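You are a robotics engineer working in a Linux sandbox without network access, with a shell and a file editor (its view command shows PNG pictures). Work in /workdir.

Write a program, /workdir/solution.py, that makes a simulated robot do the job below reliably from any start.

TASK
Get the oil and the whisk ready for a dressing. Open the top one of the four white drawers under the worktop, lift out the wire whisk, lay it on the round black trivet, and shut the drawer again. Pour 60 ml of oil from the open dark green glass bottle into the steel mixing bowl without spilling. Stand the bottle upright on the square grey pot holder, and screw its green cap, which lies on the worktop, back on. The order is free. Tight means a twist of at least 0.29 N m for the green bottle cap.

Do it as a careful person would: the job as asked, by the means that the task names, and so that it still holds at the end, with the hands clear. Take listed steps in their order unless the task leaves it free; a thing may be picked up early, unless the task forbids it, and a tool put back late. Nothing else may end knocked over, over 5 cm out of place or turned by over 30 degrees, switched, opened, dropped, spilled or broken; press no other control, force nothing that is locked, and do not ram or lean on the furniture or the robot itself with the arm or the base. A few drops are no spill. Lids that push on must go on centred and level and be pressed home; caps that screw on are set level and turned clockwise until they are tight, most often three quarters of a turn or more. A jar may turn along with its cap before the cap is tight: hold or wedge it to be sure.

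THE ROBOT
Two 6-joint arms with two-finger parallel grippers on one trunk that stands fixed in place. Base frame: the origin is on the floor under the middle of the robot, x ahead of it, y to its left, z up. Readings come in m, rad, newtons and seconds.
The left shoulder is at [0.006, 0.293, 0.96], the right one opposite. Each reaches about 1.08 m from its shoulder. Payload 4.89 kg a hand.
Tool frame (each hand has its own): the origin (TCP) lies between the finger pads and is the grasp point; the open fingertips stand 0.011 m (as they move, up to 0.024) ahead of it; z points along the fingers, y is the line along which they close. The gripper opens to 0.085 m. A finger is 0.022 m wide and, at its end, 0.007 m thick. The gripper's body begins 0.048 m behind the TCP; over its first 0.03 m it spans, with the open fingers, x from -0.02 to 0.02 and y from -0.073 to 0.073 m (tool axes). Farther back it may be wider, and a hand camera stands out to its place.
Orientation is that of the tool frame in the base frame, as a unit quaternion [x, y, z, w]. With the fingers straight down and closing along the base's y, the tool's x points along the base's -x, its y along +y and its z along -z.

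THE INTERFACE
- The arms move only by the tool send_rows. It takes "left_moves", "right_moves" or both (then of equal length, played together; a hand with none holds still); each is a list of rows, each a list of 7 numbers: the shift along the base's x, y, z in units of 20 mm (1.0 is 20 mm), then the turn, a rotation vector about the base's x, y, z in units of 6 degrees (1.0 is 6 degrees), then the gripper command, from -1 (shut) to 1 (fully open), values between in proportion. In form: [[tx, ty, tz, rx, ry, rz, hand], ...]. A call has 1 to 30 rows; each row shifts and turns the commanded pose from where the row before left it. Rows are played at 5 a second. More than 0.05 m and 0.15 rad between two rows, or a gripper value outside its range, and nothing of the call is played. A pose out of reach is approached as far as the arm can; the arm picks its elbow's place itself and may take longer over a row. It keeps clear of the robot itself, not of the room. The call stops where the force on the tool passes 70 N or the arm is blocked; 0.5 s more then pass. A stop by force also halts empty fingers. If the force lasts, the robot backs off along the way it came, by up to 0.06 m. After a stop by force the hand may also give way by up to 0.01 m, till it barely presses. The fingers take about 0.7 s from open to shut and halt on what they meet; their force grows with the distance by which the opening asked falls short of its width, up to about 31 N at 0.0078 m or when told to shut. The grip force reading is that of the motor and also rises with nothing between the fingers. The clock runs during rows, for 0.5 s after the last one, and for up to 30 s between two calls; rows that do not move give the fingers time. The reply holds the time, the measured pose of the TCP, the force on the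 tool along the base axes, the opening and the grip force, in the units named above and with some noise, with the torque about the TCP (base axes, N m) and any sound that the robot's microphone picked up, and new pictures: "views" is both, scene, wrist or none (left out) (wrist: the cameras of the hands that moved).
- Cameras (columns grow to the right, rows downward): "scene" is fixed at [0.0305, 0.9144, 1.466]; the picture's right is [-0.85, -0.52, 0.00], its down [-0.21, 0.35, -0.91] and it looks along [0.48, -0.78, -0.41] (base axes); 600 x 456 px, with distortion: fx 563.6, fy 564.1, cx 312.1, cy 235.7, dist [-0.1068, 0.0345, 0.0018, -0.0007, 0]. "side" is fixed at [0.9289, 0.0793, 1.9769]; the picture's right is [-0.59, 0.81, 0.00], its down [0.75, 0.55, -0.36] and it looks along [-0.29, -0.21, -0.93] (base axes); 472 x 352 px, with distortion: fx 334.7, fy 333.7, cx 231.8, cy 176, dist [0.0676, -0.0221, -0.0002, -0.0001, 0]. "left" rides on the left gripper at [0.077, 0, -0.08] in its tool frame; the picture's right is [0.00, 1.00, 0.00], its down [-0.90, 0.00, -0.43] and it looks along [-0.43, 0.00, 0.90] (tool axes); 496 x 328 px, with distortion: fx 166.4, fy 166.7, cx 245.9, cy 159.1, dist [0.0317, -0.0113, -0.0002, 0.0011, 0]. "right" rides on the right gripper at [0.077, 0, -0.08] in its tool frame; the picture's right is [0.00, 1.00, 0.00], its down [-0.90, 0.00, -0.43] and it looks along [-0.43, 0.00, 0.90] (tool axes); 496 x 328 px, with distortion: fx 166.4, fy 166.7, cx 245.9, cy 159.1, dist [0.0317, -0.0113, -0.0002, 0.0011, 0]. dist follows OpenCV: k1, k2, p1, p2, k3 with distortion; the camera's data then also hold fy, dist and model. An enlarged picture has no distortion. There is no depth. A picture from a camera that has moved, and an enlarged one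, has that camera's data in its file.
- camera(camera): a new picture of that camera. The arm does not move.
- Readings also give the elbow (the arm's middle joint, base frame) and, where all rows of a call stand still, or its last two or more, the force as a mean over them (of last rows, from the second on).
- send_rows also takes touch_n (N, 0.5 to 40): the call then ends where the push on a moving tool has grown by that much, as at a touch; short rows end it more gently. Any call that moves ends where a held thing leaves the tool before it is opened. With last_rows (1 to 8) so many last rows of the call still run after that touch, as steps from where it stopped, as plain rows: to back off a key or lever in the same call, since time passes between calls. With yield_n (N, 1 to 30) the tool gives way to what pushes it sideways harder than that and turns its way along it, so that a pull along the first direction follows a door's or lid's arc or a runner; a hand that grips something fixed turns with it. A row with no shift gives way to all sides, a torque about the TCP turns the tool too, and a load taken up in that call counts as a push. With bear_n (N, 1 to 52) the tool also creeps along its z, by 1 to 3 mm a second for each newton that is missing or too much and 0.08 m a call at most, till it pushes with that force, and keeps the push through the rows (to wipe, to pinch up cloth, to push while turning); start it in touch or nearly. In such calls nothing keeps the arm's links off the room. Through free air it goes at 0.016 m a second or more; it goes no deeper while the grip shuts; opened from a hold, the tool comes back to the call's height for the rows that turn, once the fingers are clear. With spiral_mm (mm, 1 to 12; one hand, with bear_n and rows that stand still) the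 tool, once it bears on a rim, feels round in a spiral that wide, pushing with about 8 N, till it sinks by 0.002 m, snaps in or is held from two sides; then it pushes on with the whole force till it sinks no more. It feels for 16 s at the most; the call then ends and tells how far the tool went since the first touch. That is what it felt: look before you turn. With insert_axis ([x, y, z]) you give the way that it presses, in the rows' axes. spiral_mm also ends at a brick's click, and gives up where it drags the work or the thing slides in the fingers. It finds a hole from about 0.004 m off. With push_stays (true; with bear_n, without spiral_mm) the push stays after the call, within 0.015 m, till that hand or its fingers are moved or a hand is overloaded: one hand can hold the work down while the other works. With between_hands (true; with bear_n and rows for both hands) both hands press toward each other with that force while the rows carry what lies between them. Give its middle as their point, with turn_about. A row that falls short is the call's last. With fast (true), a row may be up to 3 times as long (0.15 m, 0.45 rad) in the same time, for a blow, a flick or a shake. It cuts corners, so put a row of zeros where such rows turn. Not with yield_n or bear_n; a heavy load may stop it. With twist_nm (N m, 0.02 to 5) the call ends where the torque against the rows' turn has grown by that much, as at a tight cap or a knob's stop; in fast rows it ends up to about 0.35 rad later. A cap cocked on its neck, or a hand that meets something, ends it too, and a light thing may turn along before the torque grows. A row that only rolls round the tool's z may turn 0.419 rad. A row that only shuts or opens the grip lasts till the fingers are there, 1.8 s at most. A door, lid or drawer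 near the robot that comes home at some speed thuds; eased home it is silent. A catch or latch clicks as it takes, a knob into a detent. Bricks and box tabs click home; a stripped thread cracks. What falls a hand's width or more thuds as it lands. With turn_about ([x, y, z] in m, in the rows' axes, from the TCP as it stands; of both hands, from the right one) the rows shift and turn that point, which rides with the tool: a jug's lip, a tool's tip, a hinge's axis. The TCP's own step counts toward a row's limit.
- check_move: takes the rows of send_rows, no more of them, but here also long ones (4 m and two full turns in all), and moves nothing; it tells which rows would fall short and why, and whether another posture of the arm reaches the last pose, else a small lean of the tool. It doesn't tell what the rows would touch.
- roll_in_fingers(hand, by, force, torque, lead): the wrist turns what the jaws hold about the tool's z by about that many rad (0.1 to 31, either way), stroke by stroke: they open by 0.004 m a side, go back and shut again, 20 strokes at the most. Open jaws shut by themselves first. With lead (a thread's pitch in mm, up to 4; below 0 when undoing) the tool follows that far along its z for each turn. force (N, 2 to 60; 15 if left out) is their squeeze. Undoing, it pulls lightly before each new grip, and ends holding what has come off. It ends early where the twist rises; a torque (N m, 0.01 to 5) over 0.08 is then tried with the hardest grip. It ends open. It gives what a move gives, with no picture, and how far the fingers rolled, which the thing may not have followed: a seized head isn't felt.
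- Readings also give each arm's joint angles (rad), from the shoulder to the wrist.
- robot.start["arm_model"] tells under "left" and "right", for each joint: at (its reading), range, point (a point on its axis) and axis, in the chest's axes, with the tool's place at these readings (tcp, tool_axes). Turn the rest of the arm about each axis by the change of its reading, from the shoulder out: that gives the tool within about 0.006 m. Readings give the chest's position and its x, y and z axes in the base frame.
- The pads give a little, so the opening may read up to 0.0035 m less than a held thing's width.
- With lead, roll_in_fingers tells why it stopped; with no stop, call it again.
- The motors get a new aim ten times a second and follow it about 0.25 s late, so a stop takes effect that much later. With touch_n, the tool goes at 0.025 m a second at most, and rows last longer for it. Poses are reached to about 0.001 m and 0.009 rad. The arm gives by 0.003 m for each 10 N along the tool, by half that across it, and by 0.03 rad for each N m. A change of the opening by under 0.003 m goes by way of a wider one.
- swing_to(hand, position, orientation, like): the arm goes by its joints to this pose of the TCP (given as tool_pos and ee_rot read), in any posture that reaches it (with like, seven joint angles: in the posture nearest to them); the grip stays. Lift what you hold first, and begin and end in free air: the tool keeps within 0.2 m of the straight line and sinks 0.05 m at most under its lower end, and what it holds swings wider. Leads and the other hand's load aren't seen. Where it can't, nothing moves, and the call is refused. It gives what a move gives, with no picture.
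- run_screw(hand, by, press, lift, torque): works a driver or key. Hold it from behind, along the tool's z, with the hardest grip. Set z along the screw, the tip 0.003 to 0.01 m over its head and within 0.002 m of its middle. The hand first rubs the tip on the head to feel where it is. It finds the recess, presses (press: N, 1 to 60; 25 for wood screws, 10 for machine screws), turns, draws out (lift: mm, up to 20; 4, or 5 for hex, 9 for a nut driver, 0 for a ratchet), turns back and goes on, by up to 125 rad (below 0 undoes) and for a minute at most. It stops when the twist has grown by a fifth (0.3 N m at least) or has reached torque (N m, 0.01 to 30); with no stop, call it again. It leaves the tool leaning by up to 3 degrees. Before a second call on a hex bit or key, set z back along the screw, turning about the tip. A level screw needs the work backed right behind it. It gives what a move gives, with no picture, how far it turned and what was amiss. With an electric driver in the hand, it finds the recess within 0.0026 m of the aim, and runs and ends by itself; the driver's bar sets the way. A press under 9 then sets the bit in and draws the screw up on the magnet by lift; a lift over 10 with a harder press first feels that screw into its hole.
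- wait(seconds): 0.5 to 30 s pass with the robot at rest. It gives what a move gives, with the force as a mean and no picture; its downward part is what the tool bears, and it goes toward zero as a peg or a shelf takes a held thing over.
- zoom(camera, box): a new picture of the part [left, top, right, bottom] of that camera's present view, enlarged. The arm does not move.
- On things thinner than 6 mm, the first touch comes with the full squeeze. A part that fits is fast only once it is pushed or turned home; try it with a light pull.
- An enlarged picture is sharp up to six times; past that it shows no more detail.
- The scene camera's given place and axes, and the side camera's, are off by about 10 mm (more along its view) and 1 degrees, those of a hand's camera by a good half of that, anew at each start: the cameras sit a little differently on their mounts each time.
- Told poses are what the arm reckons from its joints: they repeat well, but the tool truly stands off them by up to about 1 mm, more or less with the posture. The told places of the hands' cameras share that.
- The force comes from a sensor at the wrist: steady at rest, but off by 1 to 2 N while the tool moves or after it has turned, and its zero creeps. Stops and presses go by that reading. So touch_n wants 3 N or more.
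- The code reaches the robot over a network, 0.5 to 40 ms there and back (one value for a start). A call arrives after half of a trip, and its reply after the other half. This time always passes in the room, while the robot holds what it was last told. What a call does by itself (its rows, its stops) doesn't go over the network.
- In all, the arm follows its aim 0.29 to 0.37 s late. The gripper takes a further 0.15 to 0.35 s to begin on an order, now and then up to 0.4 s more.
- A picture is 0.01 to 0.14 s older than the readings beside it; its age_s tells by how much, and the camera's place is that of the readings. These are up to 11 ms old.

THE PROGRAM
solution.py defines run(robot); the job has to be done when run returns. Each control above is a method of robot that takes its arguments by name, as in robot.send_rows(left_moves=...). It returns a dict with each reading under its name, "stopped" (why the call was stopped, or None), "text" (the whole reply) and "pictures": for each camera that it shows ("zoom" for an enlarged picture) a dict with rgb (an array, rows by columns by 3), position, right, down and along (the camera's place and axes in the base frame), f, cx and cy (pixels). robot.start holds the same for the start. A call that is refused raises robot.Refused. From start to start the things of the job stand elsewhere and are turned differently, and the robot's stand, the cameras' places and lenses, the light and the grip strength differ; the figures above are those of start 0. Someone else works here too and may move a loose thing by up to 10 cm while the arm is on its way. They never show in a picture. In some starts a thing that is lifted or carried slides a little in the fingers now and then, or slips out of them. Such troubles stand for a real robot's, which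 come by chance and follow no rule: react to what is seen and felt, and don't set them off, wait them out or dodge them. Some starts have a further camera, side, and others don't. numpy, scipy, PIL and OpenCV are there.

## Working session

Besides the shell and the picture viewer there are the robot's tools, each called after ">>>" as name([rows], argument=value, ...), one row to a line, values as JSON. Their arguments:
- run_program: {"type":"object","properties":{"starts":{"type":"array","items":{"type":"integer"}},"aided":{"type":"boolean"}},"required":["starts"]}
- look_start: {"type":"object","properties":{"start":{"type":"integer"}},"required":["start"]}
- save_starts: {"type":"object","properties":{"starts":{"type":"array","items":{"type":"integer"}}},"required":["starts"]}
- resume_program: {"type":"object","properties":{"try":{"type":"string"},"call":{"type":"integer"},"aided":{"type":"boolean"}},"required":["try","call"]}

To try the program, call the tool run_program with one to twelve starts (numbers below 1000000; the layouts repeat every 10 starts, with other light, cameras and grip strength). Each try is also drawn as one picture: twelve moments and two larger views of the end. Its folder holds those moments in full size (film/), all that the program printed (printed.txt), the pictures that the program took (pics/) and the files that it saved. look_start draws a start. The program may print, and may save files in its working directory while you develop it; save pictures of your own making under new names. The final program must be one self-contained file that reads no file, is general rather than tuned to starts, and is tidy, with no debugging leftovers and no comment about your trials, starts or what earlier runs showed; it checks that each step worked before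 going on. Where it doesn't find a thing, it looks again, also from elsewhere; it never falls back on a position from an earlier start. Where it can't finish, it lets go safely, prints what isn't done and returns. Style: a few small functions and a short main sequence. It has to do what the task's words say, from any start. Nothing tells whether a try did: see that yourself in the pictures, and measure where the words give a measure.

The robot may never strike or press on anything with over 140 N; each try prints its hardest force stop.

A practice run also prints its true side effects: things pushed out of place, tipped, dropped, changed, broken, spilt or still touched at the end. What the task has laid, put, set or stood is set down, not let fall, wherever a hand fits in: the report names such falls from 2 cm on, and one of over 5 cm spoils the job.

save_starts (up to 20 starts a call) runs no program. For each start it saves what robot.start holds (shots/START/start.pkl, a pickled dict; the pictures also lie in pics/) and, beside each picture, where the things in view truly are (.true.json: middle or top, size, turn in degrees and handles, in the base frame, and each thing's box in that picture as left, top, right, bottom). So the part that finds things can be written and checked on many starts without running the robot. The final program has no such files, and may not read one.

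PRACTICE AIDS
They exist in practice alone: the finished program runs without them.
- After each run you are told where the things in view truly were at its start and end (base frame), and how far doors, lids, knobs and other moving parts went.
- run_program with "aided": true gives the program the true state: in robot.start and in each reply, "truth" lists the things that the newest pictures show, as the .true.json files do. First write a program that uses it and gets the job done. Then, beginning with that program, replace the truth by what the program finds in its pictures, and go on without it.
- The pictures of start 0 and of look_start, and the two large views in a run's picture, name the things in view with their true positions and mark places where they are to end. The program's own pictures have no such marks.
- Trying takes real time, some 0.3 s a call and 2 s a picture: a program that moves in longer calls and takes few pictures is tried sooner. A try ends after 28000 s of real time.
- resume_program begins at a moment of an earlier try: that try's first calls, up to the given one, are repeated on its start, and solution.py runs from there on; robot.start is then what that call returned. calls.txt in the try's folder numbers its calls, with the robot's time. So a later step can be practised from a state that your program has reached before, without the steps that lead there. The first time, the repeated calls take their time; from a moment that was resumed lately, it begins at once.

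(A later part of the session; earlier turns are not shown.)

```bash
cd /workdir/dev && cat arm.py cell.py survey.py
```

```text
class Arm:
    def __init__(self, cell, hand):
        self.cell, self.hand, self.mount = cell, hand, MOUNT
        self.opening, self.way_out = OPEN, []
        self.held, self.load, self.origin = None, NO_LOAD, []

    def read(self, name):
        return np.array(self.cell.state[f"{self.hand}_{name}"])

    @property
    def joints(self):
        return np.delete(self.read("joint angles"), 2)

    @property
    def pose(self):
        return pose(self.read("tool_pos"), fk(self.hand, self.joints)[0][0, :3, :3])

    @property
    def other(self):
        return next(arm for arm in self.cell.arms if arm is not self)

    def balls(self, q, load=None, opening=None):
        """Centres, for each posture, and radii of balls that cover the arm, the hand and its load."""
        T, links = fk(self.hand, q)
        tool = np.vstack([hand_balls(max(self.opening, self.read("width")) if opening is None else opening), self.load if load is None else load])
        centres = [np.linspace(links[:, a], links[:, b], n, axis=1) for a, b, n, _ in LINKS]
        centres.append(T[:, None, :3, 3] + np.einsum("nij,kj->nki", T[:, :3, :3], tool[:, :3]))
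        return np.concatenate(centres, 1), np.concatenate([[r] * n for _, _, n, r in LINKS] + [tool[:, 3]])

    def swept(self, poses=None, **shape):
        """The same balls in one list, for the arm as it stands or for all of these poses."""
        centres, radii = self.balls(self.joints if poses is None else ik(self.hand, poses), **shape)
        return centres.reshape(-1, 3), np.tile(radii, len(centres))

    def clearances(self, q, ignore=(), extra=(), other=None, **shape):
        """For each posture the gap to the room and to the other arm, as it stands or as the given balls."""
        centres, radii = self.balls(q, **shape)
        theirs, sizes = other or self.other.swept()
        gaps = [distance_to(o, centres) for name, blocks in dict(self.cell.obstacles, extra=extra).items() if name not in ignore for o in blocks]
        gaps.append((cdist(centres.reshape(-1, 3), theirs) - sizes - 0.01).min(1).reshape(len(centres), -1))
        return np.min(gaps - radii, (0, 2))

    def eases(self, poses, **options):
        """How comfortably the arm takes each pose, in metres to spare; below zero where it can't."""
        q = ik(self.hand, poses)
        return np.nan_to_num(np.minimum(self.clearances(q, **options), 0.005 + 0.1 * leeway(q)), nan=-1.0)

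    def ease(self, poses, **options):
        """The same for passing through them all."""
        q = ik(self.hand, poses)
        return self.eases(poses, **options).min() if np.abs(np.diff(q, axis=0, prepend=q[:1])).max() < 1.2 else -1.0

    def row(self, shift=(0, 0, 0), spin=(0, 0, 0)):
        return [*(np.array(shift) / 0.02).tolist(), *(np.degrees(spin) / 6).tolist(), float(2 * self.opening / OPEN - 1)]

    def play(self, rows, **options):
        """Send the rows; tell whether the touch or twist that was asked for ended them."""
        for k in range(0, len(rows), 30):
            reply = self.cell.call("send_rows", **{self.hand + "_moves": rows[k:k + 30]}, **options)
            felt = "as was asked" in (reply["stopped"] or "")
            if self.held and self.read("width") < 0.003:
                lost, self.held, self.load = self.held, None, NO_LOAD
                raise Trouble(f"the {lost} slipped out of the {self.hand} hand")
            if reply["stopped"] and not felt or "out of reach" in reply["text"]:
                raise Trouble(f"the {self.hand} arm fell short: {reply['stopped'] or 'out of reach'}")
            if felt:
                return True
        return False

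    def follow(self, path, speed, **options):
        stops = paced(path, speed)
        return self.play([self.row(*difference(A, B)) for A, B in zip(stops, stops[1:])], **options)

    def move(self, *poses, speed=0.1, **options):
        return self.follow(line(self.pose, *poses), speed, **options)

    def grip(self, opening):
        self.opening = opening
        self.play([self.row()])
        return float(self.read("width"))

    def route(self, goal, upright=False):
        """A path of poses to the goal that keeps off the room and the other arm, or None."""
        start, end = self.joints, ik(self.hand, goal)[0]
        if np.isnan(end).any():
            return None
        first, last = self.clearances(np.array([start, end])) - 0.002
        rng = np.random.default_rng(0)
        for spread in np.linspace(0, 1, 400) if last > -0.01 else ():
            path = upright_path(self.hand, self.pose, goal, rng, spread) if upright else joint_path(self.hand, start, end, rng, spread)
            q = ik(self.hand, path[1:])
            if np.abs(np.diff(q, axis=0, prepend=[start])).max() < 0.5:
                needed = np.minimum(first + 0.03 * np.abs(q - start).max(1), last + 0.03 * np.abs(q - end).max(1))
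                if np.all(self.clearances(q) >= np.minimum(needed, 0.04 - 0.025 * spread)):
                    return [self.pose, *path[1:]]
        return None

    def go(self, *goals, upright=False):
        """Go to the first of the poses to which there is a clear way."""
        for goal in goals[:6]:
            path = self.route(goal, upright)
            if path is not None:
                return self.follow(path, 0.12 if self.held else 0.24)
        raise Trouble(f"the {self.hand} arm finds no clear way")

    def lookouts(self):
        """Poses, up and back, from which the camera overlooks the worktop."""
        at = mirrored(self.hand, pose([0.42, -0.3, 1.36]))[:3, 3]
        x, y, z = placed(self.cell.front, [0.2, 0.22, WORKTOP]) - at
        poses = [tool_pose(at, share * np.arctan2(y, x), np.arctan2(-z, np.hypot(x, y)) + 0.6 - 0.5 * share) for share in (1, 0.8, 0.5, 0)]
        return [T for T in poses if np.isfinite(ik(self.hand, T)).all()]

    @property
    def resting(self):
        return self.swept(self.lookouts()[0], load=NO_LOAD)

    def park(self):
        self.go(*self.lookouts())
        if self.opening < OPEN:
            self.grip(OPEN)

    def viewpoints(self, points, distances, elevations, azimuths=range(-180, 180, 10), other=None):
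        """Poses, the best first, from which the points show beside the fingers; the first distances and elevations are preferred."""
        target, goals, costs, other = np.mean(points, 0), [], [], other or self.other.swept()
        for (i, distance), (j, elevation), azimuth in product(enumerate(distances), enumerate(np.radians(elevations)), np.radians(azimuths)):
            T, sight = tool_pose([0, 0, 0], azimuth, elevation + 0.14), tool_pose([0, 0, 0], azimuth, elevation)[:3, 2]
            hidden = behind(target - distance * sight, points, *other).mean()
            for roll in np.radians([0, -40, 40, -80, 80]):
                goals.append(turned(moved(T, target - distance * sight - T[:3, :3] @ CAMERA), target, sight, roll))
                costs.append(0.6 * (i + j) + 10 * hidden if hidden < 0.5 else np.nan)
        q = ik(self.hand, goals)
        costs = costs + norm((q - self.joints) * [1, 1, 0.7, 0.5, 0.5, 0.4], axis=1)
        order = np.argsort(costs)[:np.isfinite(costs).sum()]
        return list(islice((goals[k] for k in order if self.clearances(q[k], other=other) > 0.03), 6))

    def picture(self, box=None):
        reply = self.cell.call("camera", camera=self.hand) if box is None else self.cell.call("zoom", camera=self.hand, box=[int(b) for b in box])
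        return View(reply["pictures"][self.hand if box is None else "zoom"], self.mount)

    def lens(self):
        """The camera's model as it stands now, without a new picture."""
        view = View(self.cell.robot.start["pictures"][self.hand])
        view.frame = self.pose @ self.mount
        return view

    def screens(self):
        """Centres and radii of balls round what stands in the camera's way."""
        own, (centres, radii) = np.vstack([hand_balls(self.read("width"))[1:], self.load]), self.other.swept()
        return np.vstack([placed(self.pose, own[:, :3]), centres]), np.concatenate([own[:, 3], radii])

    def sees(self, points):
        lens = self.lens()
        return np.mean(lens.shows(points) & ~behind(lens.eye, points, *self.screens())) > 0.4

    def look(self, points, blanked=True):
        """A picture enlarged on the points, with the arms blanked out."""
        lens = self.lens()
        size = np.array(lens.rgb.shape[1::-1])
        pixels = np.clip(lens.pixels(points).reshape(-1, 2), 0, size)
        half = size * max(np.max(np.ptp(pixels, axis=0) / size) / 2, 1 / 12)
        middle = np.clip((pixels.max(0) + pixels.min(0)) / 2, half, size - half)
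        view = self.picture([*middle - half, *middle + half] if half[0] < 0.45 * size[0] else None)
        if blanked:
            view.blank(*self.screens(), norm(points - view.eye, axis=-1).mean())
        return view

    def seize(self, name, way_in, widths, lift=(), load=NO_LOAD):
        """Feel the way in, shut the fingers on a thing, check its width and lift it."""
        self.way_out, self.spread = [inv(way_in[-1]) @ T for T in way_in[-2::-1]], self.opening
        if self.move(*way_in, speed=0.025, touch_n=10) or not widths[0] < self.grip(0) < widths[1]:
            raise Trouble(f"the {self.hand} hand missed the {name}")
        self.held, self.load, self.origin = name, load, [way_in[-1], *lift]
        self.cell.obstacles.pop(name, None)
        if len(lift):
            self.move(*lift, speed=0.07)

    def set_down(self, goal):
        """Lower what is held till it is borne, a little before or after the goal."""
        self.move(moved(goal, 0.02 * UP), speed=0.06)
        if not self.move(moved(goal, -0.012 * UP), speed=0.012, touch_n=5):
            raise Trouble(f"nothing bears the {self.held}")

    def let_go(self):
        """Open the fingers and draw back the way they came in."""
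        way_out, self.way_out, self.held, self.load = self.way_out, [], None, NO_LOAD
        if way_out:
            self.grip(self.spread)
            self.move(*[self.pose @ T for T in way_out])


class Cell:
    """The two arms and what is known of the room."""

    def __init__(self, robot):
        self.robot, self.state = robot, dict(robot.start)
        self.arms = [Arm(self, "left"), Arm(self, "right")]
        self.front, self.places, self.drawn, self.poured = None, {}, 0.0, 0.0
        self.obstacles = {"robot": [block(np.eye(4), [-0.15, -0.57, 0.72], [0.172, 0.57, 0.812]), column([-0.1, 0, 0], 0.04, 2), column([-0.1, 0, 1.45], 0.13, 1)],
                          "unseen": [block(np.eye(4), [0.35, -2, 0], [2, 2, 1.18])]}

    def call(self, control, **arguments):
        reply = getattr(self.robot, control)(**arguments)
        self.state.update(reply)
        return reply

    @property
    def free(self):
        return [arm for arm in self.arms if not arm.held]

    def holder(self, name):
        return next((arm for arm in self.arms if arm.held == name), None)

    def furnish(self, F):
        """The furniture, and room for whatever stands on the back of the worktop."""
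        self.front = F
        self.obstacles.update(
            worktop=[block(F, [0.012, -0.27, 0.83], [0.8, 1.2, WORKTOP - 0.012]), block(F, [0.012, -0.27, 0.83], [0.03, 1.2, WORKTOP])],
            cupboards=[block(F, [0.03, -0.27, 0], [0.8, 1.2, 0.69]), block(F, [0.03, 0.25, 0], [0.8, 1.2, 0.86])],
            room=[block(F, [0.1, -0.9, 0], [0.8, -0.28, 0.9]), block(F, [0.25, -0.9, 0], [0.8, -0.3, 1]), block(F, [0.8, -2, 0], [1, 2, 3]), block(F, [-2, 1.17, 0], [1, 1.4, 3])],
            clutter=[block(F, [0.3, -0.27, 0.87], [0.8, 1.2, 0.9]), block(F, [0.3, -0.2, 0.87], [0.8, 0.04, 0.945]), block(F, [0.56, -0.27, 0.87], [0.8, 0.08, 1.06])])

    def draw(self, out):
        """Note how far out the drawer is."""
        self.drawn = out
        self.obstacles["drawer"] = [block(self.front, [0.03 - out, -0.25, 0.69], [0.06 - out, 0.25, 0.83])] + [block(self.front, [0.03 - out, u - 0.01, 0.69], [0.1, u + 0.01, 0.815]) for u in (-0.22, 0.22)]
        self.obstacles["handle"] = [block(self.front, [-0.007 - out, -0.1, 0.75], [0.03 - out, 0.1, 0.77])]

    def put(self, thing, place):
        self.places[thing], self.obstacles[thing.name] = place, thing.columns(place)

    def around(self, place, reach, step):
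        return grid(place[:3, 3], (self.front[:3, 0], -reach, reach), (self.front[:3, 1], -reach, reach), step)

    def spot(self, thing, near):
        """How well a thing shows near a place to the free hands, from where they are, and its pose."""
        region = self.around(near, 0.11, 0.11)[..., None, :] + thing.corners
        views = [arm.look(region) for arm in self.free if arm.sees(placed(near, thing.corners))]
        if not views:
            return 0.0, near
        quality, place = thing.find(views, self.front, self.around(near, 0.11, 0.005))
        raised = thing in (BOTTLE, CAP) and HOLDER in self.places and norm((place - self.places[HOLDER])[:2, 3]) < 0.075
        level = standing(*place[:2, 3], z=WORKTOP + raised * HOLDER_HEIGHT)
        return (quality, place) if np.isclose(place[2, 3], level[2, 3]) else thing.find(views, self.front, self.around(level, 0.04, 0.005))

    def glance(self, thing):
        """A thing's pose, near where it was or else anywhere on the worktop; or None."""
        found = [self.spot(thing, self.places[thing]) if thing in self.places else (0.0, None)]
        if found[0][0] < 0.2:
            views = [arm.look(worktop_grid(self.front)) for arm in self.free]
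            found += [self.spot(thing, guess) for guess in thing.guesses(views, self.front)] if views else []
        quality, place = max(found, key=lambda f: f[0])
        return place if quality >= 0.2 else None

    def locate(self, thing):
        """Find a thing from where the hands are, else from other places."""
        last, place = self.places.get(thing), self.glance(thing)
        targets = [T for T in (last, *(self.front @ standing(0.2, u) for u in (0.2, 0.55, -0.05))) if T is not None]
        for target, arm in product(targets, sorted(self.free, key=lambda arm: -arm.pose[2, 3])):
            if place is None and (goals := arm.viewpoints(placed(target, thing.corners), (0.5, 0.6, 0.7), (50, 40, 62))):
                arm.go(*goals)
                place = self.glance(thing)
                arm.park()
        if place is None:
            raise Trouble(f"the {thing.name} isn't to be seen")
        if last is not None:
            place = place @ standing(0, 0, np.pi / 2 * np.round((yaw_of(last) - yaw_of(place)) / (np.pi / 2)), 0)
        self.put(thing, place)
        return place

    def confirm(self, thing, arm, within=0.015):
        """Look again just before the arm acts on a thing; its plan holds only if little has changed."""
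        last, there = self.places[thing], arm.pose
        shift, spin = difference(last, self.locate(thing))
        if norm(shift[:2]) > within or norm(spin) > 0.2 or norm(difference(there, arm.pose)[0]) > 0.01:
            raise Trouble(f"the {thing.name} isn't where it was")
        return self.places[thing]


def ranked(options):
    """The options whose score, the first of their items, is above zero, the best first."""
    return sorted((option for option in options if option[0] > 0), key=lambda option: -option[0])


def best(options, what):
    """The rest of the option with the highest score, if that is above zero."""
    score, *rest = max(options, key=lambda option: option[0], default=[0])
    log("plan", what, round(score, 4), [getattr(r, "hand", r) for r in rest if np.ndim(r) == 0])
    if score <= 0:
        raise Trouble(f"no arm can {what}")
    return rest


def merit(ease, enough, cost=0.0):
    """A plan's score: none without room to spare, and less for a cost."""
    return (min(ease, enough) - 0.003) * np.exp(-cost)


def calibrate(arm):
    """Find the camera's mount with the fingers against the wall."""
    for azimuth, pitch in ((0.3, 0.87), (-0.2, 0.75), (0.7, 0.65)):
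        arm.go(mirrored(arm.hand, tool_pose([0.42, -0.3, 1.38], azimuth, pitch)))
        arm.cell.call("wait", seconds=0.5)
        whole = arm.picture()
        height, width = whole.rgb.shape[:2]
        mount, share = find_mount(whole, [arm.picture([left, height / 2, left + width / 2, height]) for left in (0, width / 2)])
        log("mount", share, difference(MOUNT, mount))
        if share > 0.85:
            arm.mount = mount
            return
    raise Trouble(f"the {arm.hand} camera doesn't show its fingers clearly")


def find_counter(cell):
    for azimuth in (None, 0.8, -0.3):
        for arm in cell.arms if azimuth else ():
            arm.go(mirrored(arm.hand, tool_pose([0.36, -0.42, 1.38], azimuth, 0.95)))
        rough, length, arm = max(((*find_front(arm.picture()), arm) for arm in cell.arms), key=lambda f: f[1])
        view = arm.look(np.vstack(front_shape(rough)))
        if length > 0.4:
            values, _ = search([view], [-view.light], front_shape, rough, [0.01, 0.012, 0.03])
            values, share = fit([view], front_shape, values, [0.01, 0.01, 0.03])
            log("front", rough, length, values, share)
            if share > 0.75:
                return standing(*values, z=0)
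    raise Trouble("the drawers aren't to be seen")


def survey(cell):
    for arm in cell.arms:
        calibrate(arm)
    cell.furnish(find_counter(cell))
    cell.draw(0.0)
    for arm in cell.arms:
        arm.park()
    for thing in (HOLDER, BOTTLE, BOWL, TRIVET, CAP):
        cell.locate(thing)
    del cell.obstacles["unseen"]
```

```bash
cd /workdir/dev && cat drawer.py oil.py
```

```text
DRAWER_FLOOR = 0.729
WHISK_BALLS = np.array([[*whisk_axis(x), np.interp(x, *WHISK_PROFILE.T)] for x in np.linspace(-0.135, 0.12, 10)])


def handle_pose(F, out, pitch, skew, side):
    G = tool_pose(placed(F, [-out, 0, HANDLE]), yaw_of(F), pitch)
    return backed(G @ pose([0, 0, 0], turn([1, 0, 0], skew) @ turn(UP, side * np.pi / 2)), 0.006)


def drawer_grips(F, start, end):
    """Costs, poses at both ends and openings: on the handle or, well out, on the top edge of the drawer's front."""
    pitches, skews = np.radians([20, 30, 40, 50]), np.radians(range(-45, 46, 15))
    for first, last, skew, side in product(pitches, pitches, skews, (-1, 1)):
        if (last - first) * (end - start) >= 0 and min(first, last) < 0.8:
            yield 0.3 * (abs(skew) + abs(last - first)), handle_pose(F, start, first, skew, side), handle_pose(F, end, last, skew, side), 0.036
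    for u, side in product((0, -0.1, 0.1, -0.16, 0.16), (-1, 1)) if min(start, end) > 0.15 else ():
        yield 2 + abs(u), *(F @ tool_pose([0.043 - out, u, 0.823], side * np.pi / 2, np.pi / 2) for out in (start, end)), 0.06


def drawer_plans(cell, start, end):
    for arm, (cost, A, B, opening) in product(cell.free, drawer_grips(cell.front, start, end)):
        ease = arm.ease(line(backed(A, 0.04), A, B, backed(B, 0.04), step=0.08), ignore=["drawer", "handle"], opening=opening)
        yield merit(ease, 0.015, cost), arm, A, B, opening


def slide_drawer(cell, end):
    """Take the top drawer to so far out; the last of the way home goes by feel."""
    start, inwards = cell.drawn, cell.front[:3, 0]
    arm, A, B, arm.opening = best(drawer_plans(cell, start, end), "move the drawer")
    arm.go(backed(A, 0.04))
    try:
        arm.seize("drawer", [backed(A, 0.04), A], (0.006, arm.opening - 0.018), [B if end else moved(B, -0.012 * inwards)])
        home = not end and arm.move(moved(B, 0.012 * inwards), speed=0.01, touch_n=18)
    finally:
        pulled = (backed(A, -0.006) - backed(arm.pose, -0.006))[:3, 3] @ inwards
        cell.draw(start if "drawer" in cell.obstacles else max(0.0, start + pulled))
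        arm.let_go()
    arm.park()
    if abs(cell.drawn - end) > 0.008 or not (end or home):
        raise Trouble("the drawer didn't follow")


def drawer_stops(cell):
    """How far out a hand can take the handle, and how far the trunk lets the drawer come."""
    front = lambda out: placed(cell.front, [[0.03 - out, u, 0.78] for u in (-0.25, 0.25)] + [[-0.01 - out, u, 0.78] for u in (-0.1, 0.1)])
    outs = [out for out in np.arange(0.46, 0.15, -0.01) if distance_to(cell.obstacles["robot"][0], front(out)).min() > 0.012]
    for out in outs[::2]:
        if any(plan[0] > 0.004 for plan in drawer_plans(cell, 0, out)):
            return out, outs[0]
    raise Trouble("the drawer has no room to open")


def open_drawer(cell):
    for out in drawer_stops(cell):
        if out > cell.drawn + 0.03:
            slide_drawer(cell, out)


def shut_drawer(cell):
    if not ranked(drawer_plans(cell, cell.drawn, 0)):
        slide_drawer(cell, drawer_stops(cell)[0] - 0.02)
    slide_drawer(cell, 0.0)


def pinch(point, floor, azimuth, pitch, lean=0.0):
    """A pose in which the fingertips shut on a point and stay just clear of the floor under it."""
    G = turned(tool_pose(point, azimuth, pitch), point, heading(azimuth), lean)
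    lowest = placed(G, list(product((-0.009, 0.009), (-0.026, 0.026), [0.023])))[:, 2].min()
    return backed(G, (floor + 0.003 - lowest) / -G[2, 2])


def carried(grip, balls):
    """Balls of a thing's frame in that of the tool, whose pose in the thing's frame is the grip."""
    return np.column_stack([placed(inv(grip), balls[:, :3]), balls[:, 3]])


def whisk_floors(cell):
    """Where the whisk may lie: in the drawer or, later, on the worktop above it."""
    drawer = grid([-cell.drawn, 0, DRAWER_FLOOR], ([1, 0, 0], 0.06, min(0.51, cell.drawn + 0.07)), ([0, 1, 0], -0.21, 0.21), FINE)
    worktop = grid(WORKTOP * UP, ([1, 0, 0], 0.02, 0.32), ([0, 1, 0], -0.25, 0.3), FINE)
    return placed(cell.front, drawer), placed(cell.front, worktop)


def see_whisk(cell):
    """Look for the whisk from one place after another till it shows clearly."""
    found = [(0.42, None)]
    for azimuths, floor in product((range(-40, 41, 10), range(-90, -19, 10), range(20, 91, 10)), whisk_floors(cell)):
        points = floor[::20, ::20].reshape(-1, 3)
        for arm in sorted(cell.free, key=lambda arm: norm(arm.pose[:3, 3] - points.mean(0))):
            if goals := arm.viewpoints(points, (0.5, 0.45, 0.4, 0.34), (65, 75, 55), np.degrees(yaw_of(cell.front)) + azimuths):
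                arm.go(*goals)
                found.append(find_whisk(arm.look(floor), cell.front, floor))
                arm.park()
                break
        score, W = max(found, key=lambda f: f[0])
        if score > 0.54:
            break
    if W is None:
        raise Trouble("the whisk isn't to be seen")
    return W


def way_up(cell, W):
    """The whisk's poses from where it lies to above the worktop, turned and drawn out from under it as far as needed."""
    if W[2, 3] > WORKTOP - 0.01:
        return [moved(W, 0.06 * UP)]
    for swing in np.radians([0, 20, -20, 40, -40, 60, -60]):
        V = W @ standing(0, 0, swing, 0.015)
        centres, radii = placed(inv(cell.front) @ V, WHISK_BALLS[:, :3])[:, :2], WHISK_BALLS[:, 3:]
        least, most = ([0.08 - cell.drawn, -0.195] - centres + radii).max(0), ([-0.015, 0.195] - centres - radii).min(0)
        if least[0] < most[0]:
            break
    V = moved(V, cell.front[:3, :2] @ np.clip(0, least, most))
    return [moved(W, 0.008 * UP), V, moved(V, (WORKTOP + 0.05 - V[2, 3]) * UP)]


def whisk_grips(cell, W):
    """By the handle where it can be reached, else by the wires."""
    stations, lift = ((-0.045, 0), (-0.07, 0.2), (-0.032, 0.3), (-0.1, 0.6), (0.02, 1.5), (0.05, 1.7), (0.095, 2)), way_up(cell, W)
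    for (x, cost), azimuth, pitch, lean in product(stations, (0, np.pi), np.radians(range(60, 136, 15)), (0, -0.2, 0.2, -0.4, 0.4)):
        grip = pinch(whisk_axis(x), 0, azimuth, pitch, lean)
        opening = min(OPEN, 2 * np.interp(x, *WHISK_PROFILE.T) + 0.024)
        for arm in cell.free:
            ease = arm.ease([backed(W @ grip, 0.14), backed(W @ grip, 0.05), W @ grip, *lift @ grip], ignore=["whisk", "trivet"], opening=opening)
            yield merit(ease, 0.02, cost + 2 * abs(lean) + 0.5 * abs(pitch - 1.5)), arm, grip, opening


def whisk_beds(cell, arm, grip):
    """Ways to lay the whisk on the trivet, its heavy handle a little inward, its ends off the pot holder and the worktop's edge."""
    for yaw in np.radians(range(0, 360, 10)):
        W = standing(*cell.places[TRIVET][:2, 3], yaw, WORKTOP + TRIVET_HEIGHT) @ pose([0.015, 0, 0])
        ease = arm.ease([moved(W @ grip, 0.04 * UP), W @ grip, backed(W @ grip, 0.05)], ignore=["whisk", "trivet", "pot holder"], load=carried(grip, WHISK_BALLS), opening=0.045)
        centres, radii = placed(W, WHISK_BALLS[:, :3]), WHISK_BALLS[:, 3]
        crowding = np.max([0.14 - norm(centres - cell.places[HOLDER][:3, 3], axis=1) + radii, 0.03 - placed(inv(cell.front), centres)[:, 0] + radii], initial=0)
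        yield merit(ease, 0.015, 20 * crowding + 0.05 * norm(difference(arm.pose, W @ grip)[1])), W


def take_whisk(cell):
    """From the drawer or, if it has slipped on the way, from the worktop."""
    drawer = grid([-cell.drawn, 0, DRAWER_FLOOR], ([1, 0, 0], 0.07, min(0.51, cell.drawn + 0.07)), ([0, 1, 0], -0.2, 0.2), 0.002)
    worktop = grid(WORKTOP * UP, ([1, 0, 0], 0.02, 0.34), ([0, 1, 0], -0.25, 0.3), 0.002)
    for floor, contrast in ((placed(cell.front, drawer), -0.15), (placed(cell.front, worktop), 0.45)):
        if (W := see_whisk(cell, floor, contrast)) is not None:
            break
    else:
        raise Trouble("the whisk isn't to be seen")
    grips = ranked(whisk_grips(cell, W))
    arm, grip, opening = best(islice((option for option in grips if ranked(whisk_beds(cell, *option[1:3]))), 1), "take the whisk")
    arm.go(backed(W @ grip, 0.14))
    now = find_whisk(arm.look(floor), floor, contrast)
    if now is None or norm((now - W)[:3, 3]) > 0.02 or now[:3, 0] @ W[:3, 0] < 0.99:
        raise Trouble("the whisk isn't where it was")
    arm.opening, arm.hold = opening, grip
    arm.move(backed(now @ grip, 0.05))
    arm.seize("whisk", [backed(now @ grip, 0.05), now @ grip], (0.005, opening - 0.008), way_up(cell, now) @ grip, carried(grip, WHISK_BALLS))
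    return arm


def whisk_on_trivet(cell, arm):
    """Whether the whisk's bright handle shows on the trivet."""
    points = moved(cell.places[TRIVET], (TRIVET_HEIGHT + 0.01) * UP)
    points = cell.around(points, 0.064, 0.002)
    view = arm.look(points)
    light = np.nan_to_num(view.sample(points, blur(view.light, 1)))
    area = np.sum(cv2.morphologyEx(light, cv2.MORPH_OPEN, disc(7)) > np.percentile(light, 65) + 0.25) * 0.002 ** 2
    log("handle area", area)
    return area > 3e-4


def move_whisk(cell):
    for thing in (HOLDER, TRIVET):
        cell.locate(thing)
    arm = cell.holder("whisk") or take_whisk(cell)
    W, = best(whisk_beds(cell, arm, arm.hold), "lay the whisk on the trivet")
    arm.go(moved(W @ arm.hold, 0.04 * UP), upright=True)
    cell.confirm(TRIVET, arm, 0.025)
    arm.set_down(W @ arm.hold)
    arm.let_go()
    cell.obstacles["whisk"] = [block(W, [-0.145, -0.03, 0], [0.145, 0.03, 0.025]), block(W, [0.03, -0.03, 0], [0.145, 0.03, 0.055])]
    arm.park()
    if not any([whisk_on_trivet(cell, arm) for arm in cell.arms]):
        raise Trouble("the whisk doesn't show on the trivet")


BOTTLE_BALLS = np.array([[0, 0, z, r] for z, r in [(0.036, 0.042), (0.075, 0.042), (0.115, 0.042), (0.155, 0.042), (0.19, 0.042), (0.245, 0.018), (0.278, 0.018)]])
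BODY_GRIPS = [tool_pose(0.125 * UP - 0.009 * heading(azimuth), azimuth, 0.5) for azimuth in np.radians(range(0, 360, 90))]
NECK_GRIPS = [tool_pose(0.255 * UP - 0.008 * heading(azimuth), azimuth, pitch) for azimuth in np.radians(range(0, 360, 10)) for pitch in (0.1, 0.5, 0.9)]
WANTED = 60.0
POOL_RADIUS, POOL_FLOOR, POOL_FLARE = 0.046, 0.0023, 1.3
DEPTHS = np.arange(-0.005, 0.02, 0.0001)


def level_back(G, distance):
    return moved(G, -distance * unit(G[:3, 2] * [1, 1, 0]))


def bottle_ease(arm, G):
    """A hand that is rolled too far can't come round with the bottle upright."""
    if not ik(arm.hand, G)[0, 5] < 1.5:
        return -1.0
    return arm.ease([level_back(G, 0.075), G, moved(G, 0.05 * UP)], ignore=["bottle", "pot holder"], load=NO_LOAD, opening=OPEN)


def reach_bottle(cell, arm, grip):
    """Come up to the bottle in stages, looking at it each time; give the rest of the way in."""
    for distance in (0.15, 0.075):
        stage = level_back(cell.places[BOTTLE] @ grip, distance)
        if distance < 0.1 or arm.ease([stage]) > 0.01:
            arm.go(stage)
            G = cell.confirm(BOTTLE, arm) @ grip
    return [level_back(G, 0.075), G]


def take_bottle(cell, arms, grips):
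    B = cell.locate(BOTTLE)
    arm, grip = best(((merit(bottle_ease(arm, B @ grip), 0.04), arm, grip) for arm in arms for grip in grips), "take the bottle")
    way_in, arm.hold = reach_bottle(cell, arm, grip), grip
    arm.seize("bottle", way_in, (0.064, 0.073) if grip[2, 3] < 0.2 else (0.023, 0.033), [moved(way_in[-1], 0.05 * UP)], carried(grip, BOTTLE_BALLS))
    return arm


def put_bottle(cell, arm, suits):
    """Stand the held bottle on the pot holder, near its middle, turned as suits the next step."""
    middle, spots = cell.locate(HOLDER)[:3, 3], [np.zeros(3), *ring(0.014, 0, count=8), *ring(0.026, 0, count=8)]
    stands = ((standing(*(middle + spot)[:2], yaw, WORKTOP + HOLDER_HEIGHT), norm(spot)) for spot in spots for yaw in np.radians(range(0, 360, 10)))
    options = ((score * suits(B), B) for score, B in ranked((merit(bottle_ease(arm, B @ arm.hold), 0.03, 40 * off), B) for B, off in stands))
    B, = best(islice((option for option in options if option[0] > 0), 12), "stand the bottle on the pot holder")
    arm.go(moved(B @ arm.hold, 0.05 * UP), upright=True)
    cell.confirm(HOLDER, arm)
    arm.set_down(B @ arm.hold)
    arm.let_go()
    cell.put(BOTTLE, B)
    arm.park()


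def tilted(bowl, towards, twist, tilt):
    """The tool's pose as the bottle tips sideways about its shoulder, till its mouth is over the middle of the bowl."""
    pivot = bowl[:3, 3] - 0.125 * heading(towards) + (0.168 + 0.15 * max(0, 1 - (tilt / 75) ** 2)) * UP
    R = turn(heading(towards + np.pi / 2), np.radians(tilt)) @ turn(UP, towards + twist)
    return pose(pivot - 0.182 * R[:, 2], R) @ BODY_GRIPS[0]


def pour_plans(cell, arm):
    for towards, twist, side in product(np.radians(range(0, 360, 10)), np.radians(range(30, 106, 15)), (-1, 1)):
        tipped = partial(tilted, cell.places[BOWL], towards, side * twist)
        ease = arm.ease([tipped(tilt) for tilt in range(0, 106, 15)], ignore=["bottle"], load=carried(BODY_GRIPS[0], BOTTLE_BALLS), opening=0.07)
        yield merit(ease, 0.012, 1 - np.sin(twist)), tipped


def fetch_bottle(cell):
    """The bottle's body in a hand that can pour; if none reaches it, the bottle is first stood where one does."""
    cell.locate(BOWL)
    pourers = [arm for arm in cell.arms if ranked(pour_plans(cell, arm))]
    if not pourers:
        raise Trouble("no arm can pour into the bowl")
    suits = lambda B: max(merit(bottle_ease(arm, B @ grip), 0.03) for arm in pourers for grip in BODY_GRIPS)
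    arm = cell.holder("bottle")
    if arm in pourers and arm.hold[2, 3] < 0.2:
        return arm
    if arm or suits(cell.locate(BOTTLE)) <= 0.002:
        direct = any(bottle_ease(arm, cell.places[BOTTLE] @ grip) > 0.005 for arm in cell.arms for grip in BODY_GRIPS)
        put_bottle(cell, arm or take_bottle(cell, cell.arms, BODY_GRIPS if direct else NECK_GRIPS), suits)
    return take_bottle(cell, pourers, BODY_GRIPS)


def ready_to_pour(cell, arm):
    """Bring the bottle over the bowl, and the other camera to where it sees the bowl's floor past it."""
    floor = placed(cell.locate(BOWL), ring(0.06, 0.008))
    for _, tipped in ranked(pour_plans(cell, arm))[:40:3]:
        pourer = arm.swept([tipped(tilt) for tilt in (0, 35, 65, 92)])
        if goals := arm.other.viewpoints(floor, (0.5, 0.6, 0.7, 0.8, 0.9), (56, 50, 45, 41, 38), other=pourer):
            arm.go(tipped(0), upright=True)
            arm.other.go(*goals)
            cell.confirm(BOWL, arm, 0.02)
            return tipped
    raise Trouble("the bowl can't be both reached and watched")


class Gauge:
    """Reads the oil in the bowl from how far it has climbed the far wall, against a picture of the empty bowl."""

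    def __init__(self, arm, bowl):
        self.arm, self.region = arm, placed(bowl, ring(0.08, 0.01))
        x, y = (bowl - arm.lens().frame)[:2, 3]
        outwards = np.array([heading(np.arctan2(y, x) + a) for a in np.radians(range(-75, 76))])
        self.wall = bowl[:3, 3] + np.multiply.outer(POOL_RADIUS + POOL_FLARE * DEPTHS, outwards) + (POOL_FLOOR + DEPTHS)[:, None, None] * UP
        self.empty = self.colours()
        crease = np.abs(ndimage.gaussian_filter(self.empty.mean(2), (5, 3), order=(1, 0))).mean(1)
        self.depths = DEPTHS - DEPTHS[np.argmax(crease * (np.abs(DEPTHS) < 0.003))]
        log("zero", self.depths[50], crease.max())

    def colours(self):
        return np.log(np.nan_to_num(self.arm.look(self.region, blanked=False).sample(self.wall)) + 8)

    def read(self):
        """Millilitres, or None if the bowl no longer looks as it did."""
        change = self.colours() - self.empty
        dry = change[-30:].mean(0)
        wet = norm(np.median(change - dry, 1), axis=1) > 0.16
        depth = max(0.0, self.depths[wet].max(initial=0))
        radius = POOL_RADIUS + POOL_FLARE * depth
        volume = 1e6 * np.pi / 3 * depth * (POOL_RADIUS ** 2 + POOL_RADIUS * radius + radius ** 2) + 2.0 * wet.any()
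        log("oil", self.arm.cell.state["time_s"], round(depth * 1000, 1), round(volume, 1), np.median(np.abs(dry - np.median(dry, 0))).round(3))
        return volume


def trickle(cell, arm, tipped, gauge, tilt, wanted):
    """Tip the bottle by small steps, keeping the flow thin, till the bowl is about to hold what is wanted."""
    flow = 0.0
    while cell.poured + 1.5 * flow < wanted and tilt < 104:
        step, before = 1.0 if cell.poured == 0 else np.clip(0.15 * (4 - flow), -1, 0.5), (cell.poured, cell.state["time_s"])
        arm.play([arm.row(*difference(tipped(tilt), tipped(tilt + step)))])
        tilt, cell.poured = tilt + step, gauge.read()
        flow = (cell.poured - before[0]) / (cell.state["time_s"] - before[1])
        log("tilt", round(tilt, 2), round(flow, 1))
    arm.play([arm.row(*difference(tipped(tilt - 6 * k), tipped(tilt - 6 * k - 6))) for k in range(2)])
    for k in range(8):
        cell.poured = gauge.read()
        cell.call("wait", seconds=0.5)
    return tilt - 12


def pour_oil(cell):
    arm = fetch_bottle(cell)
    tipped = ready_to_pour(cell, arm)
    try:
        arm.move(*map(tipped, range(8, 73, 8)))
        gauge = Gauge(arm.other, cell.confirm(BOWL, arm))
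        tilt = trickle(cell, arm, tipped, gauge, 72, WANTED)
    finally:
        arm.move(*map(tipped, range(64, -1, -8)))
    arm.other.park()


def stand_bottle(cell):
    off = lambda: norm((cell.places[HOLDER] - cell.locate(BOTTLE))[:2, 3])
    if cell.holder("bottle") or off() > 0.04:
        cell.locate(CAP)
        picks = cap_picks(cell, moved(cell.places[HOLDER], HOLDER_HEIGHT * UP))
        put_bottle(cell, cell.holder("bottle") or take_bottle(cell, cell.arms, BODY_GRIPS), lambda B: max(plan[0] for plan in cap_plans(B, picks)))
        if off() > 0.04:
            raise Trouble("the bottle doesn't stand on the pot holder")
```

```bash
cd /workdir/dev && cat cap.py dbg.py main0.py
```

```text
CAP_BALLS = np.array([[0, 0, 0.011, 0.018]])
AZIMUTHS = np.radians(range(0, 360, 10))
CAP_GRIPS = {pitch: np.array([pinch(0.012 * UP, 0, azimuth, np.radians(pitch)) for azimuth in AZIMUTHS]) for pitch in (90, 80, 70, 62)}
TIGHT = 0.5


def cap_picks(cell, B):
    """For each arm and pitch of the hand, the best grip on the cap, with the bottle standing at B."""
    picks, C = [], cell.places[CAP]
    for arm, (pitch, grips) in product(cell.arms, CAP_GRIPS.items()):
        options = dict(ignore=["cap", "pot holder", "worktop", "bottle"], extra=BOTTLE.columns(B), other=arm.other.resting, load=NO_LOAD, opening=0.055)
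        eases = np.minimum(arm.eases(C @ grips, **options), arm.eases(moved(C, 0.06 * UP) @ grips, **options))
        beside = [distance_to(cell.obstacles["pot holder"][0], placed(C @ grip, [[0, y, 0.02] for y in (-0.032, 0.032)])).min() for grip in grips]
        picks += ranked((merit(ease, 0.03, 100 * max(0, 0.005 - gap)), arm, pitch, grip) for ease, gap, grip in zip(eases, beside, grips))[:1]
    return picks


def cap_plans(B, picks):
    """Ways for one hand to pick the cap and turn it, from an azimuth by a sweep, while the other steadies the bottle with a grip."""
    yield 0.0,
    for (score, arm, pitch, pick), grip in product(picks, BODY_GRIPS):
        helper, way_in, empty = arm.other, [level_back(B @ grip, 0.075), B @ grip], dict(load=NO_LOAD, opening=OPEN)
        steady = helper.ease(way_in, ignore=["bottle", "pot holder", "cap"], other=arm.resting, **empty)
        if steady > 0.003:
            overs = [pose(B[:3, 3] + (BOTTLE_HEIGHT + z) * UP) @ CAP_GRIPS[pitch] for z in (-0.022, 0.035)]
            eases = np.min([arm.eases(poses, ignore=["bottle"], other=helper.swept(way_in, **empty), load=NO_LOAD, opening=0.05) for poses in overs], 0)
            for k, count in product(range(36), (4, 6, 9, 12)):
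                ease = min(steady, eases[k - np.arange(count + 1)].min())
                yield score ** 0.5 * merit(ease, 0.025, -np.log(count) - pitch / 200), arm, pick, grip, AZIMUTHS[k], AZIMUTHS[count]


def take_cap(cell, arm, grip):
    arm.go(moved(cell.places[CAP] @ grip, 0.06 * UP))
    G, arm.opening, arm.hold = cell.confirm(CAP, arm) @ grip, 0.055, grip
    arm.seize("cap", [moved(G, 0.035 * UP), G], (0.029, 0.036), [moved(G, 0.05 * UP)], carried(grip, CAP_BALLS))


def see_cap(arm):
    """Put right where the cap sits in the fingers."""
    C = arm.pose @ inv(arm.hold)
    view = arm.look(placed(C, 1.4 * CAP.corners), blanked=False)
    shape = lambda x: [placed(moved(C, x), CAP.corners)]
    shift, share = max((fit([view], shape, start, [0.002, 0.002, 0.0005]) for start in (np.zeros(3), *ring(0.0015, 0, count=6), *ring(0.003, 0, count=10))), key=lambda f: f[1])
    log("capfit", shift, share, C[:3, 3] + shift, truth(arm.cell).get('green bottle cap'))
    arm.hold = inv(moved(C, shift)) @ arm.pose


def see_mouth(arm, mouth, overs):
    """The middle of the bottle's mouth, from pictures taken in these poses above it."""
    views = []
    for T in overs:
        arm.move(T, speed=0.2)
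        arm.cell.call("wait", seconds=0.5)
        views.append(arm.look(mouth + solid((0.025, -0.04), (0.025, 0.005)), blanked=False))
    shape = lambda x: [mouth + x + solid((0.0143, -0.04), (0.0143, 0))]
    shift, share = max((fit(views, shape, start, [0.002, 0.002, 0.0005]) for start in (np.zeros(3), *ring(0.0015, 0, count=6), *ring(0.003, 0, count=10))), key=lambda f: f[1])
    log("mouthfit", shift, share, mouth + shift, truth(arm.cell).get('olive oil bottle'))
    return mouth + shift


def twist(arm, mouth, angle, speed, **options):
    return arm.follow([turned(arm.pose, mouth, UP, a) for a in np.linspace(0, angle, 20)], speed, **options)


def cap_bottle(cell):
    B = cell.locate(BOTTLE)
    cell.locate(CAP)
    arm, pick, grip, azimuth, sweep = best(cap_plans(B, cap_picks(cell, B)), "screw the cap on")
    take_cap(cell, arm, pick)
    mouth = B[:3, 3] + BOTTLE_HEIGHT * UP
    over = lambda z, a=azimuth: pose(mouth + z * UP, turn(UP, a - np.arctan2(-arm.hold[0, 1], arm.hold[1, 1]))) @ arm.hold
    arm.go(over(0.03, azimuth - sweep))
    arm.other.seize("bottle", reach_bottle(cell, arm.other, grip), (0.064, 0.073))
    see_cap(arm)
    mouth = see_mouth(arm, cell.places[BOTTLE][:3, 3] + BOTTLE_HEIGHT * UP, [over(0.03, azimuth - share * sweep) for share in (1, 0.5, 0)])
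    arm.move(over(0.005), speed=0.04)
    arm.move(over(-0.022), speed=0.008, touch_n=4)
    sunk = lambda: (over(0) - arm.pose)[2, 3]
    log("sunk", sunk())
    if sunk() < 0.01:
        arm.play([arm.row()] * 5, bear_n=8, spiral_mm=4, insert_axis=[0, 0, -1])
        log("sunk", sunk())
    box = mouth + solid((0.03, -0.03), (0.03, 0.06))
    arm.held = None
    for k in range(int(8 / sweep) + 1):
        for part in range(4):
            felt = twist(arm, mouth, -sweep / 4, 0.1, twist_nm=TIGHT)
            if felt: break
        cell.call("wait", seconds=0.5)
        arm.look(box); T = truth(cell); log(T.get('green bottle cap'), T.get('olive oil bottle'))
        arm.grip(0.05)
        if felt: break
        twist(arm, mouth, sweep, 0.24)
        arm.grip(0)
    twist(arm, mouth, 0.2, 0.2)
    arm.grip(0)
    twist(arm, mouth, -0.3, 0.03, twist_nm=TIGHT)
    cell.call("wait", seconds=0.5)
    arm.look(box); T = truth(cell); log(T.get('green bottle cap'), T.get('olive oil bottle'))
    for hand in (arm, arm.other):
        hand.let_go()
    cell.put(BOTTLE, B)
    for hand in (arm, arm.other):
        hand.park()


import pickle, json, time
_logf=open('log.txt','w')
def log(*a,**k): print(*a,file=_logf,flush=True)
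np.set_printoptions(precision=4,suppress=True,linewidth=170)
_call = Cell.call
LOG = []
def _logged(self, control, **a):
    t = time.time()
    r = _call(self, control, **a)
    LOG.append(1)
    if r.get('pictures'):
        pickle.dump({'pictures': r['pictures'], 'args': a, 'state': {k: v for k, v in self.state.items() if k != 'pictures'}}, open(f'call{len(LOG):03d}.pkl', 'wb'))
    if control in ('zoom', 'camera'):
        log(f'#{len(LOG)}', control, a.get('camera'), np.round(a.get('box', [])))
        return r
    h = self.last = a.get('hand') or ('left' if 'left_moves' in a else 'right' if 'right_moves' in a else getattr(self,'last','left'))
    extra = [l for l in r['text'].split('\n') if not l.startswith(('time_s', 'left_', 'right_', 'chest', 'left joints', 'right joints'))]
    log(f'#{len(LOG)}', r.get('time_s'), control[:4], h[0], len(a.get(h + '_moves', [])), *[r.get(f'{h}_{k}') for k in ('tool_pos', 'force', 'wrist_torque', 'width')], r['stopped'] or '', *extra, flush=True)
    return r
Cell.call = _logged
TRUTH = {}
def truth(cell):
    for t in cell.state.get('truth', []): TRUTH[t['name']] = t
    return TRUTH
def true_front(T):
    d = T['top worktop drawer']; a = -unit(d['axis']); h = np.array(d['handles'][0]) + a * d['now']
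    return pose(h * [1, 1, 0], np.column_stack([a, np.cross(UP, a), UP]))
MOCK=False


def run(robot):
    cell = Cell(robot)
    for step in (survey, open_drawer, move_whisk, shut_drawer, pour_oil, stand_bottle, cap_bottle):
        log("=====", step.__name__)
        for attempt in range(2):
            try:
                step(cell)
                break
            except Trouble as e:
                log("TROUBLE", e); print(step.__name__, e)
                for arm in cell.arms:
                    if not arm.held: arm.let_go(); arm.park()
```

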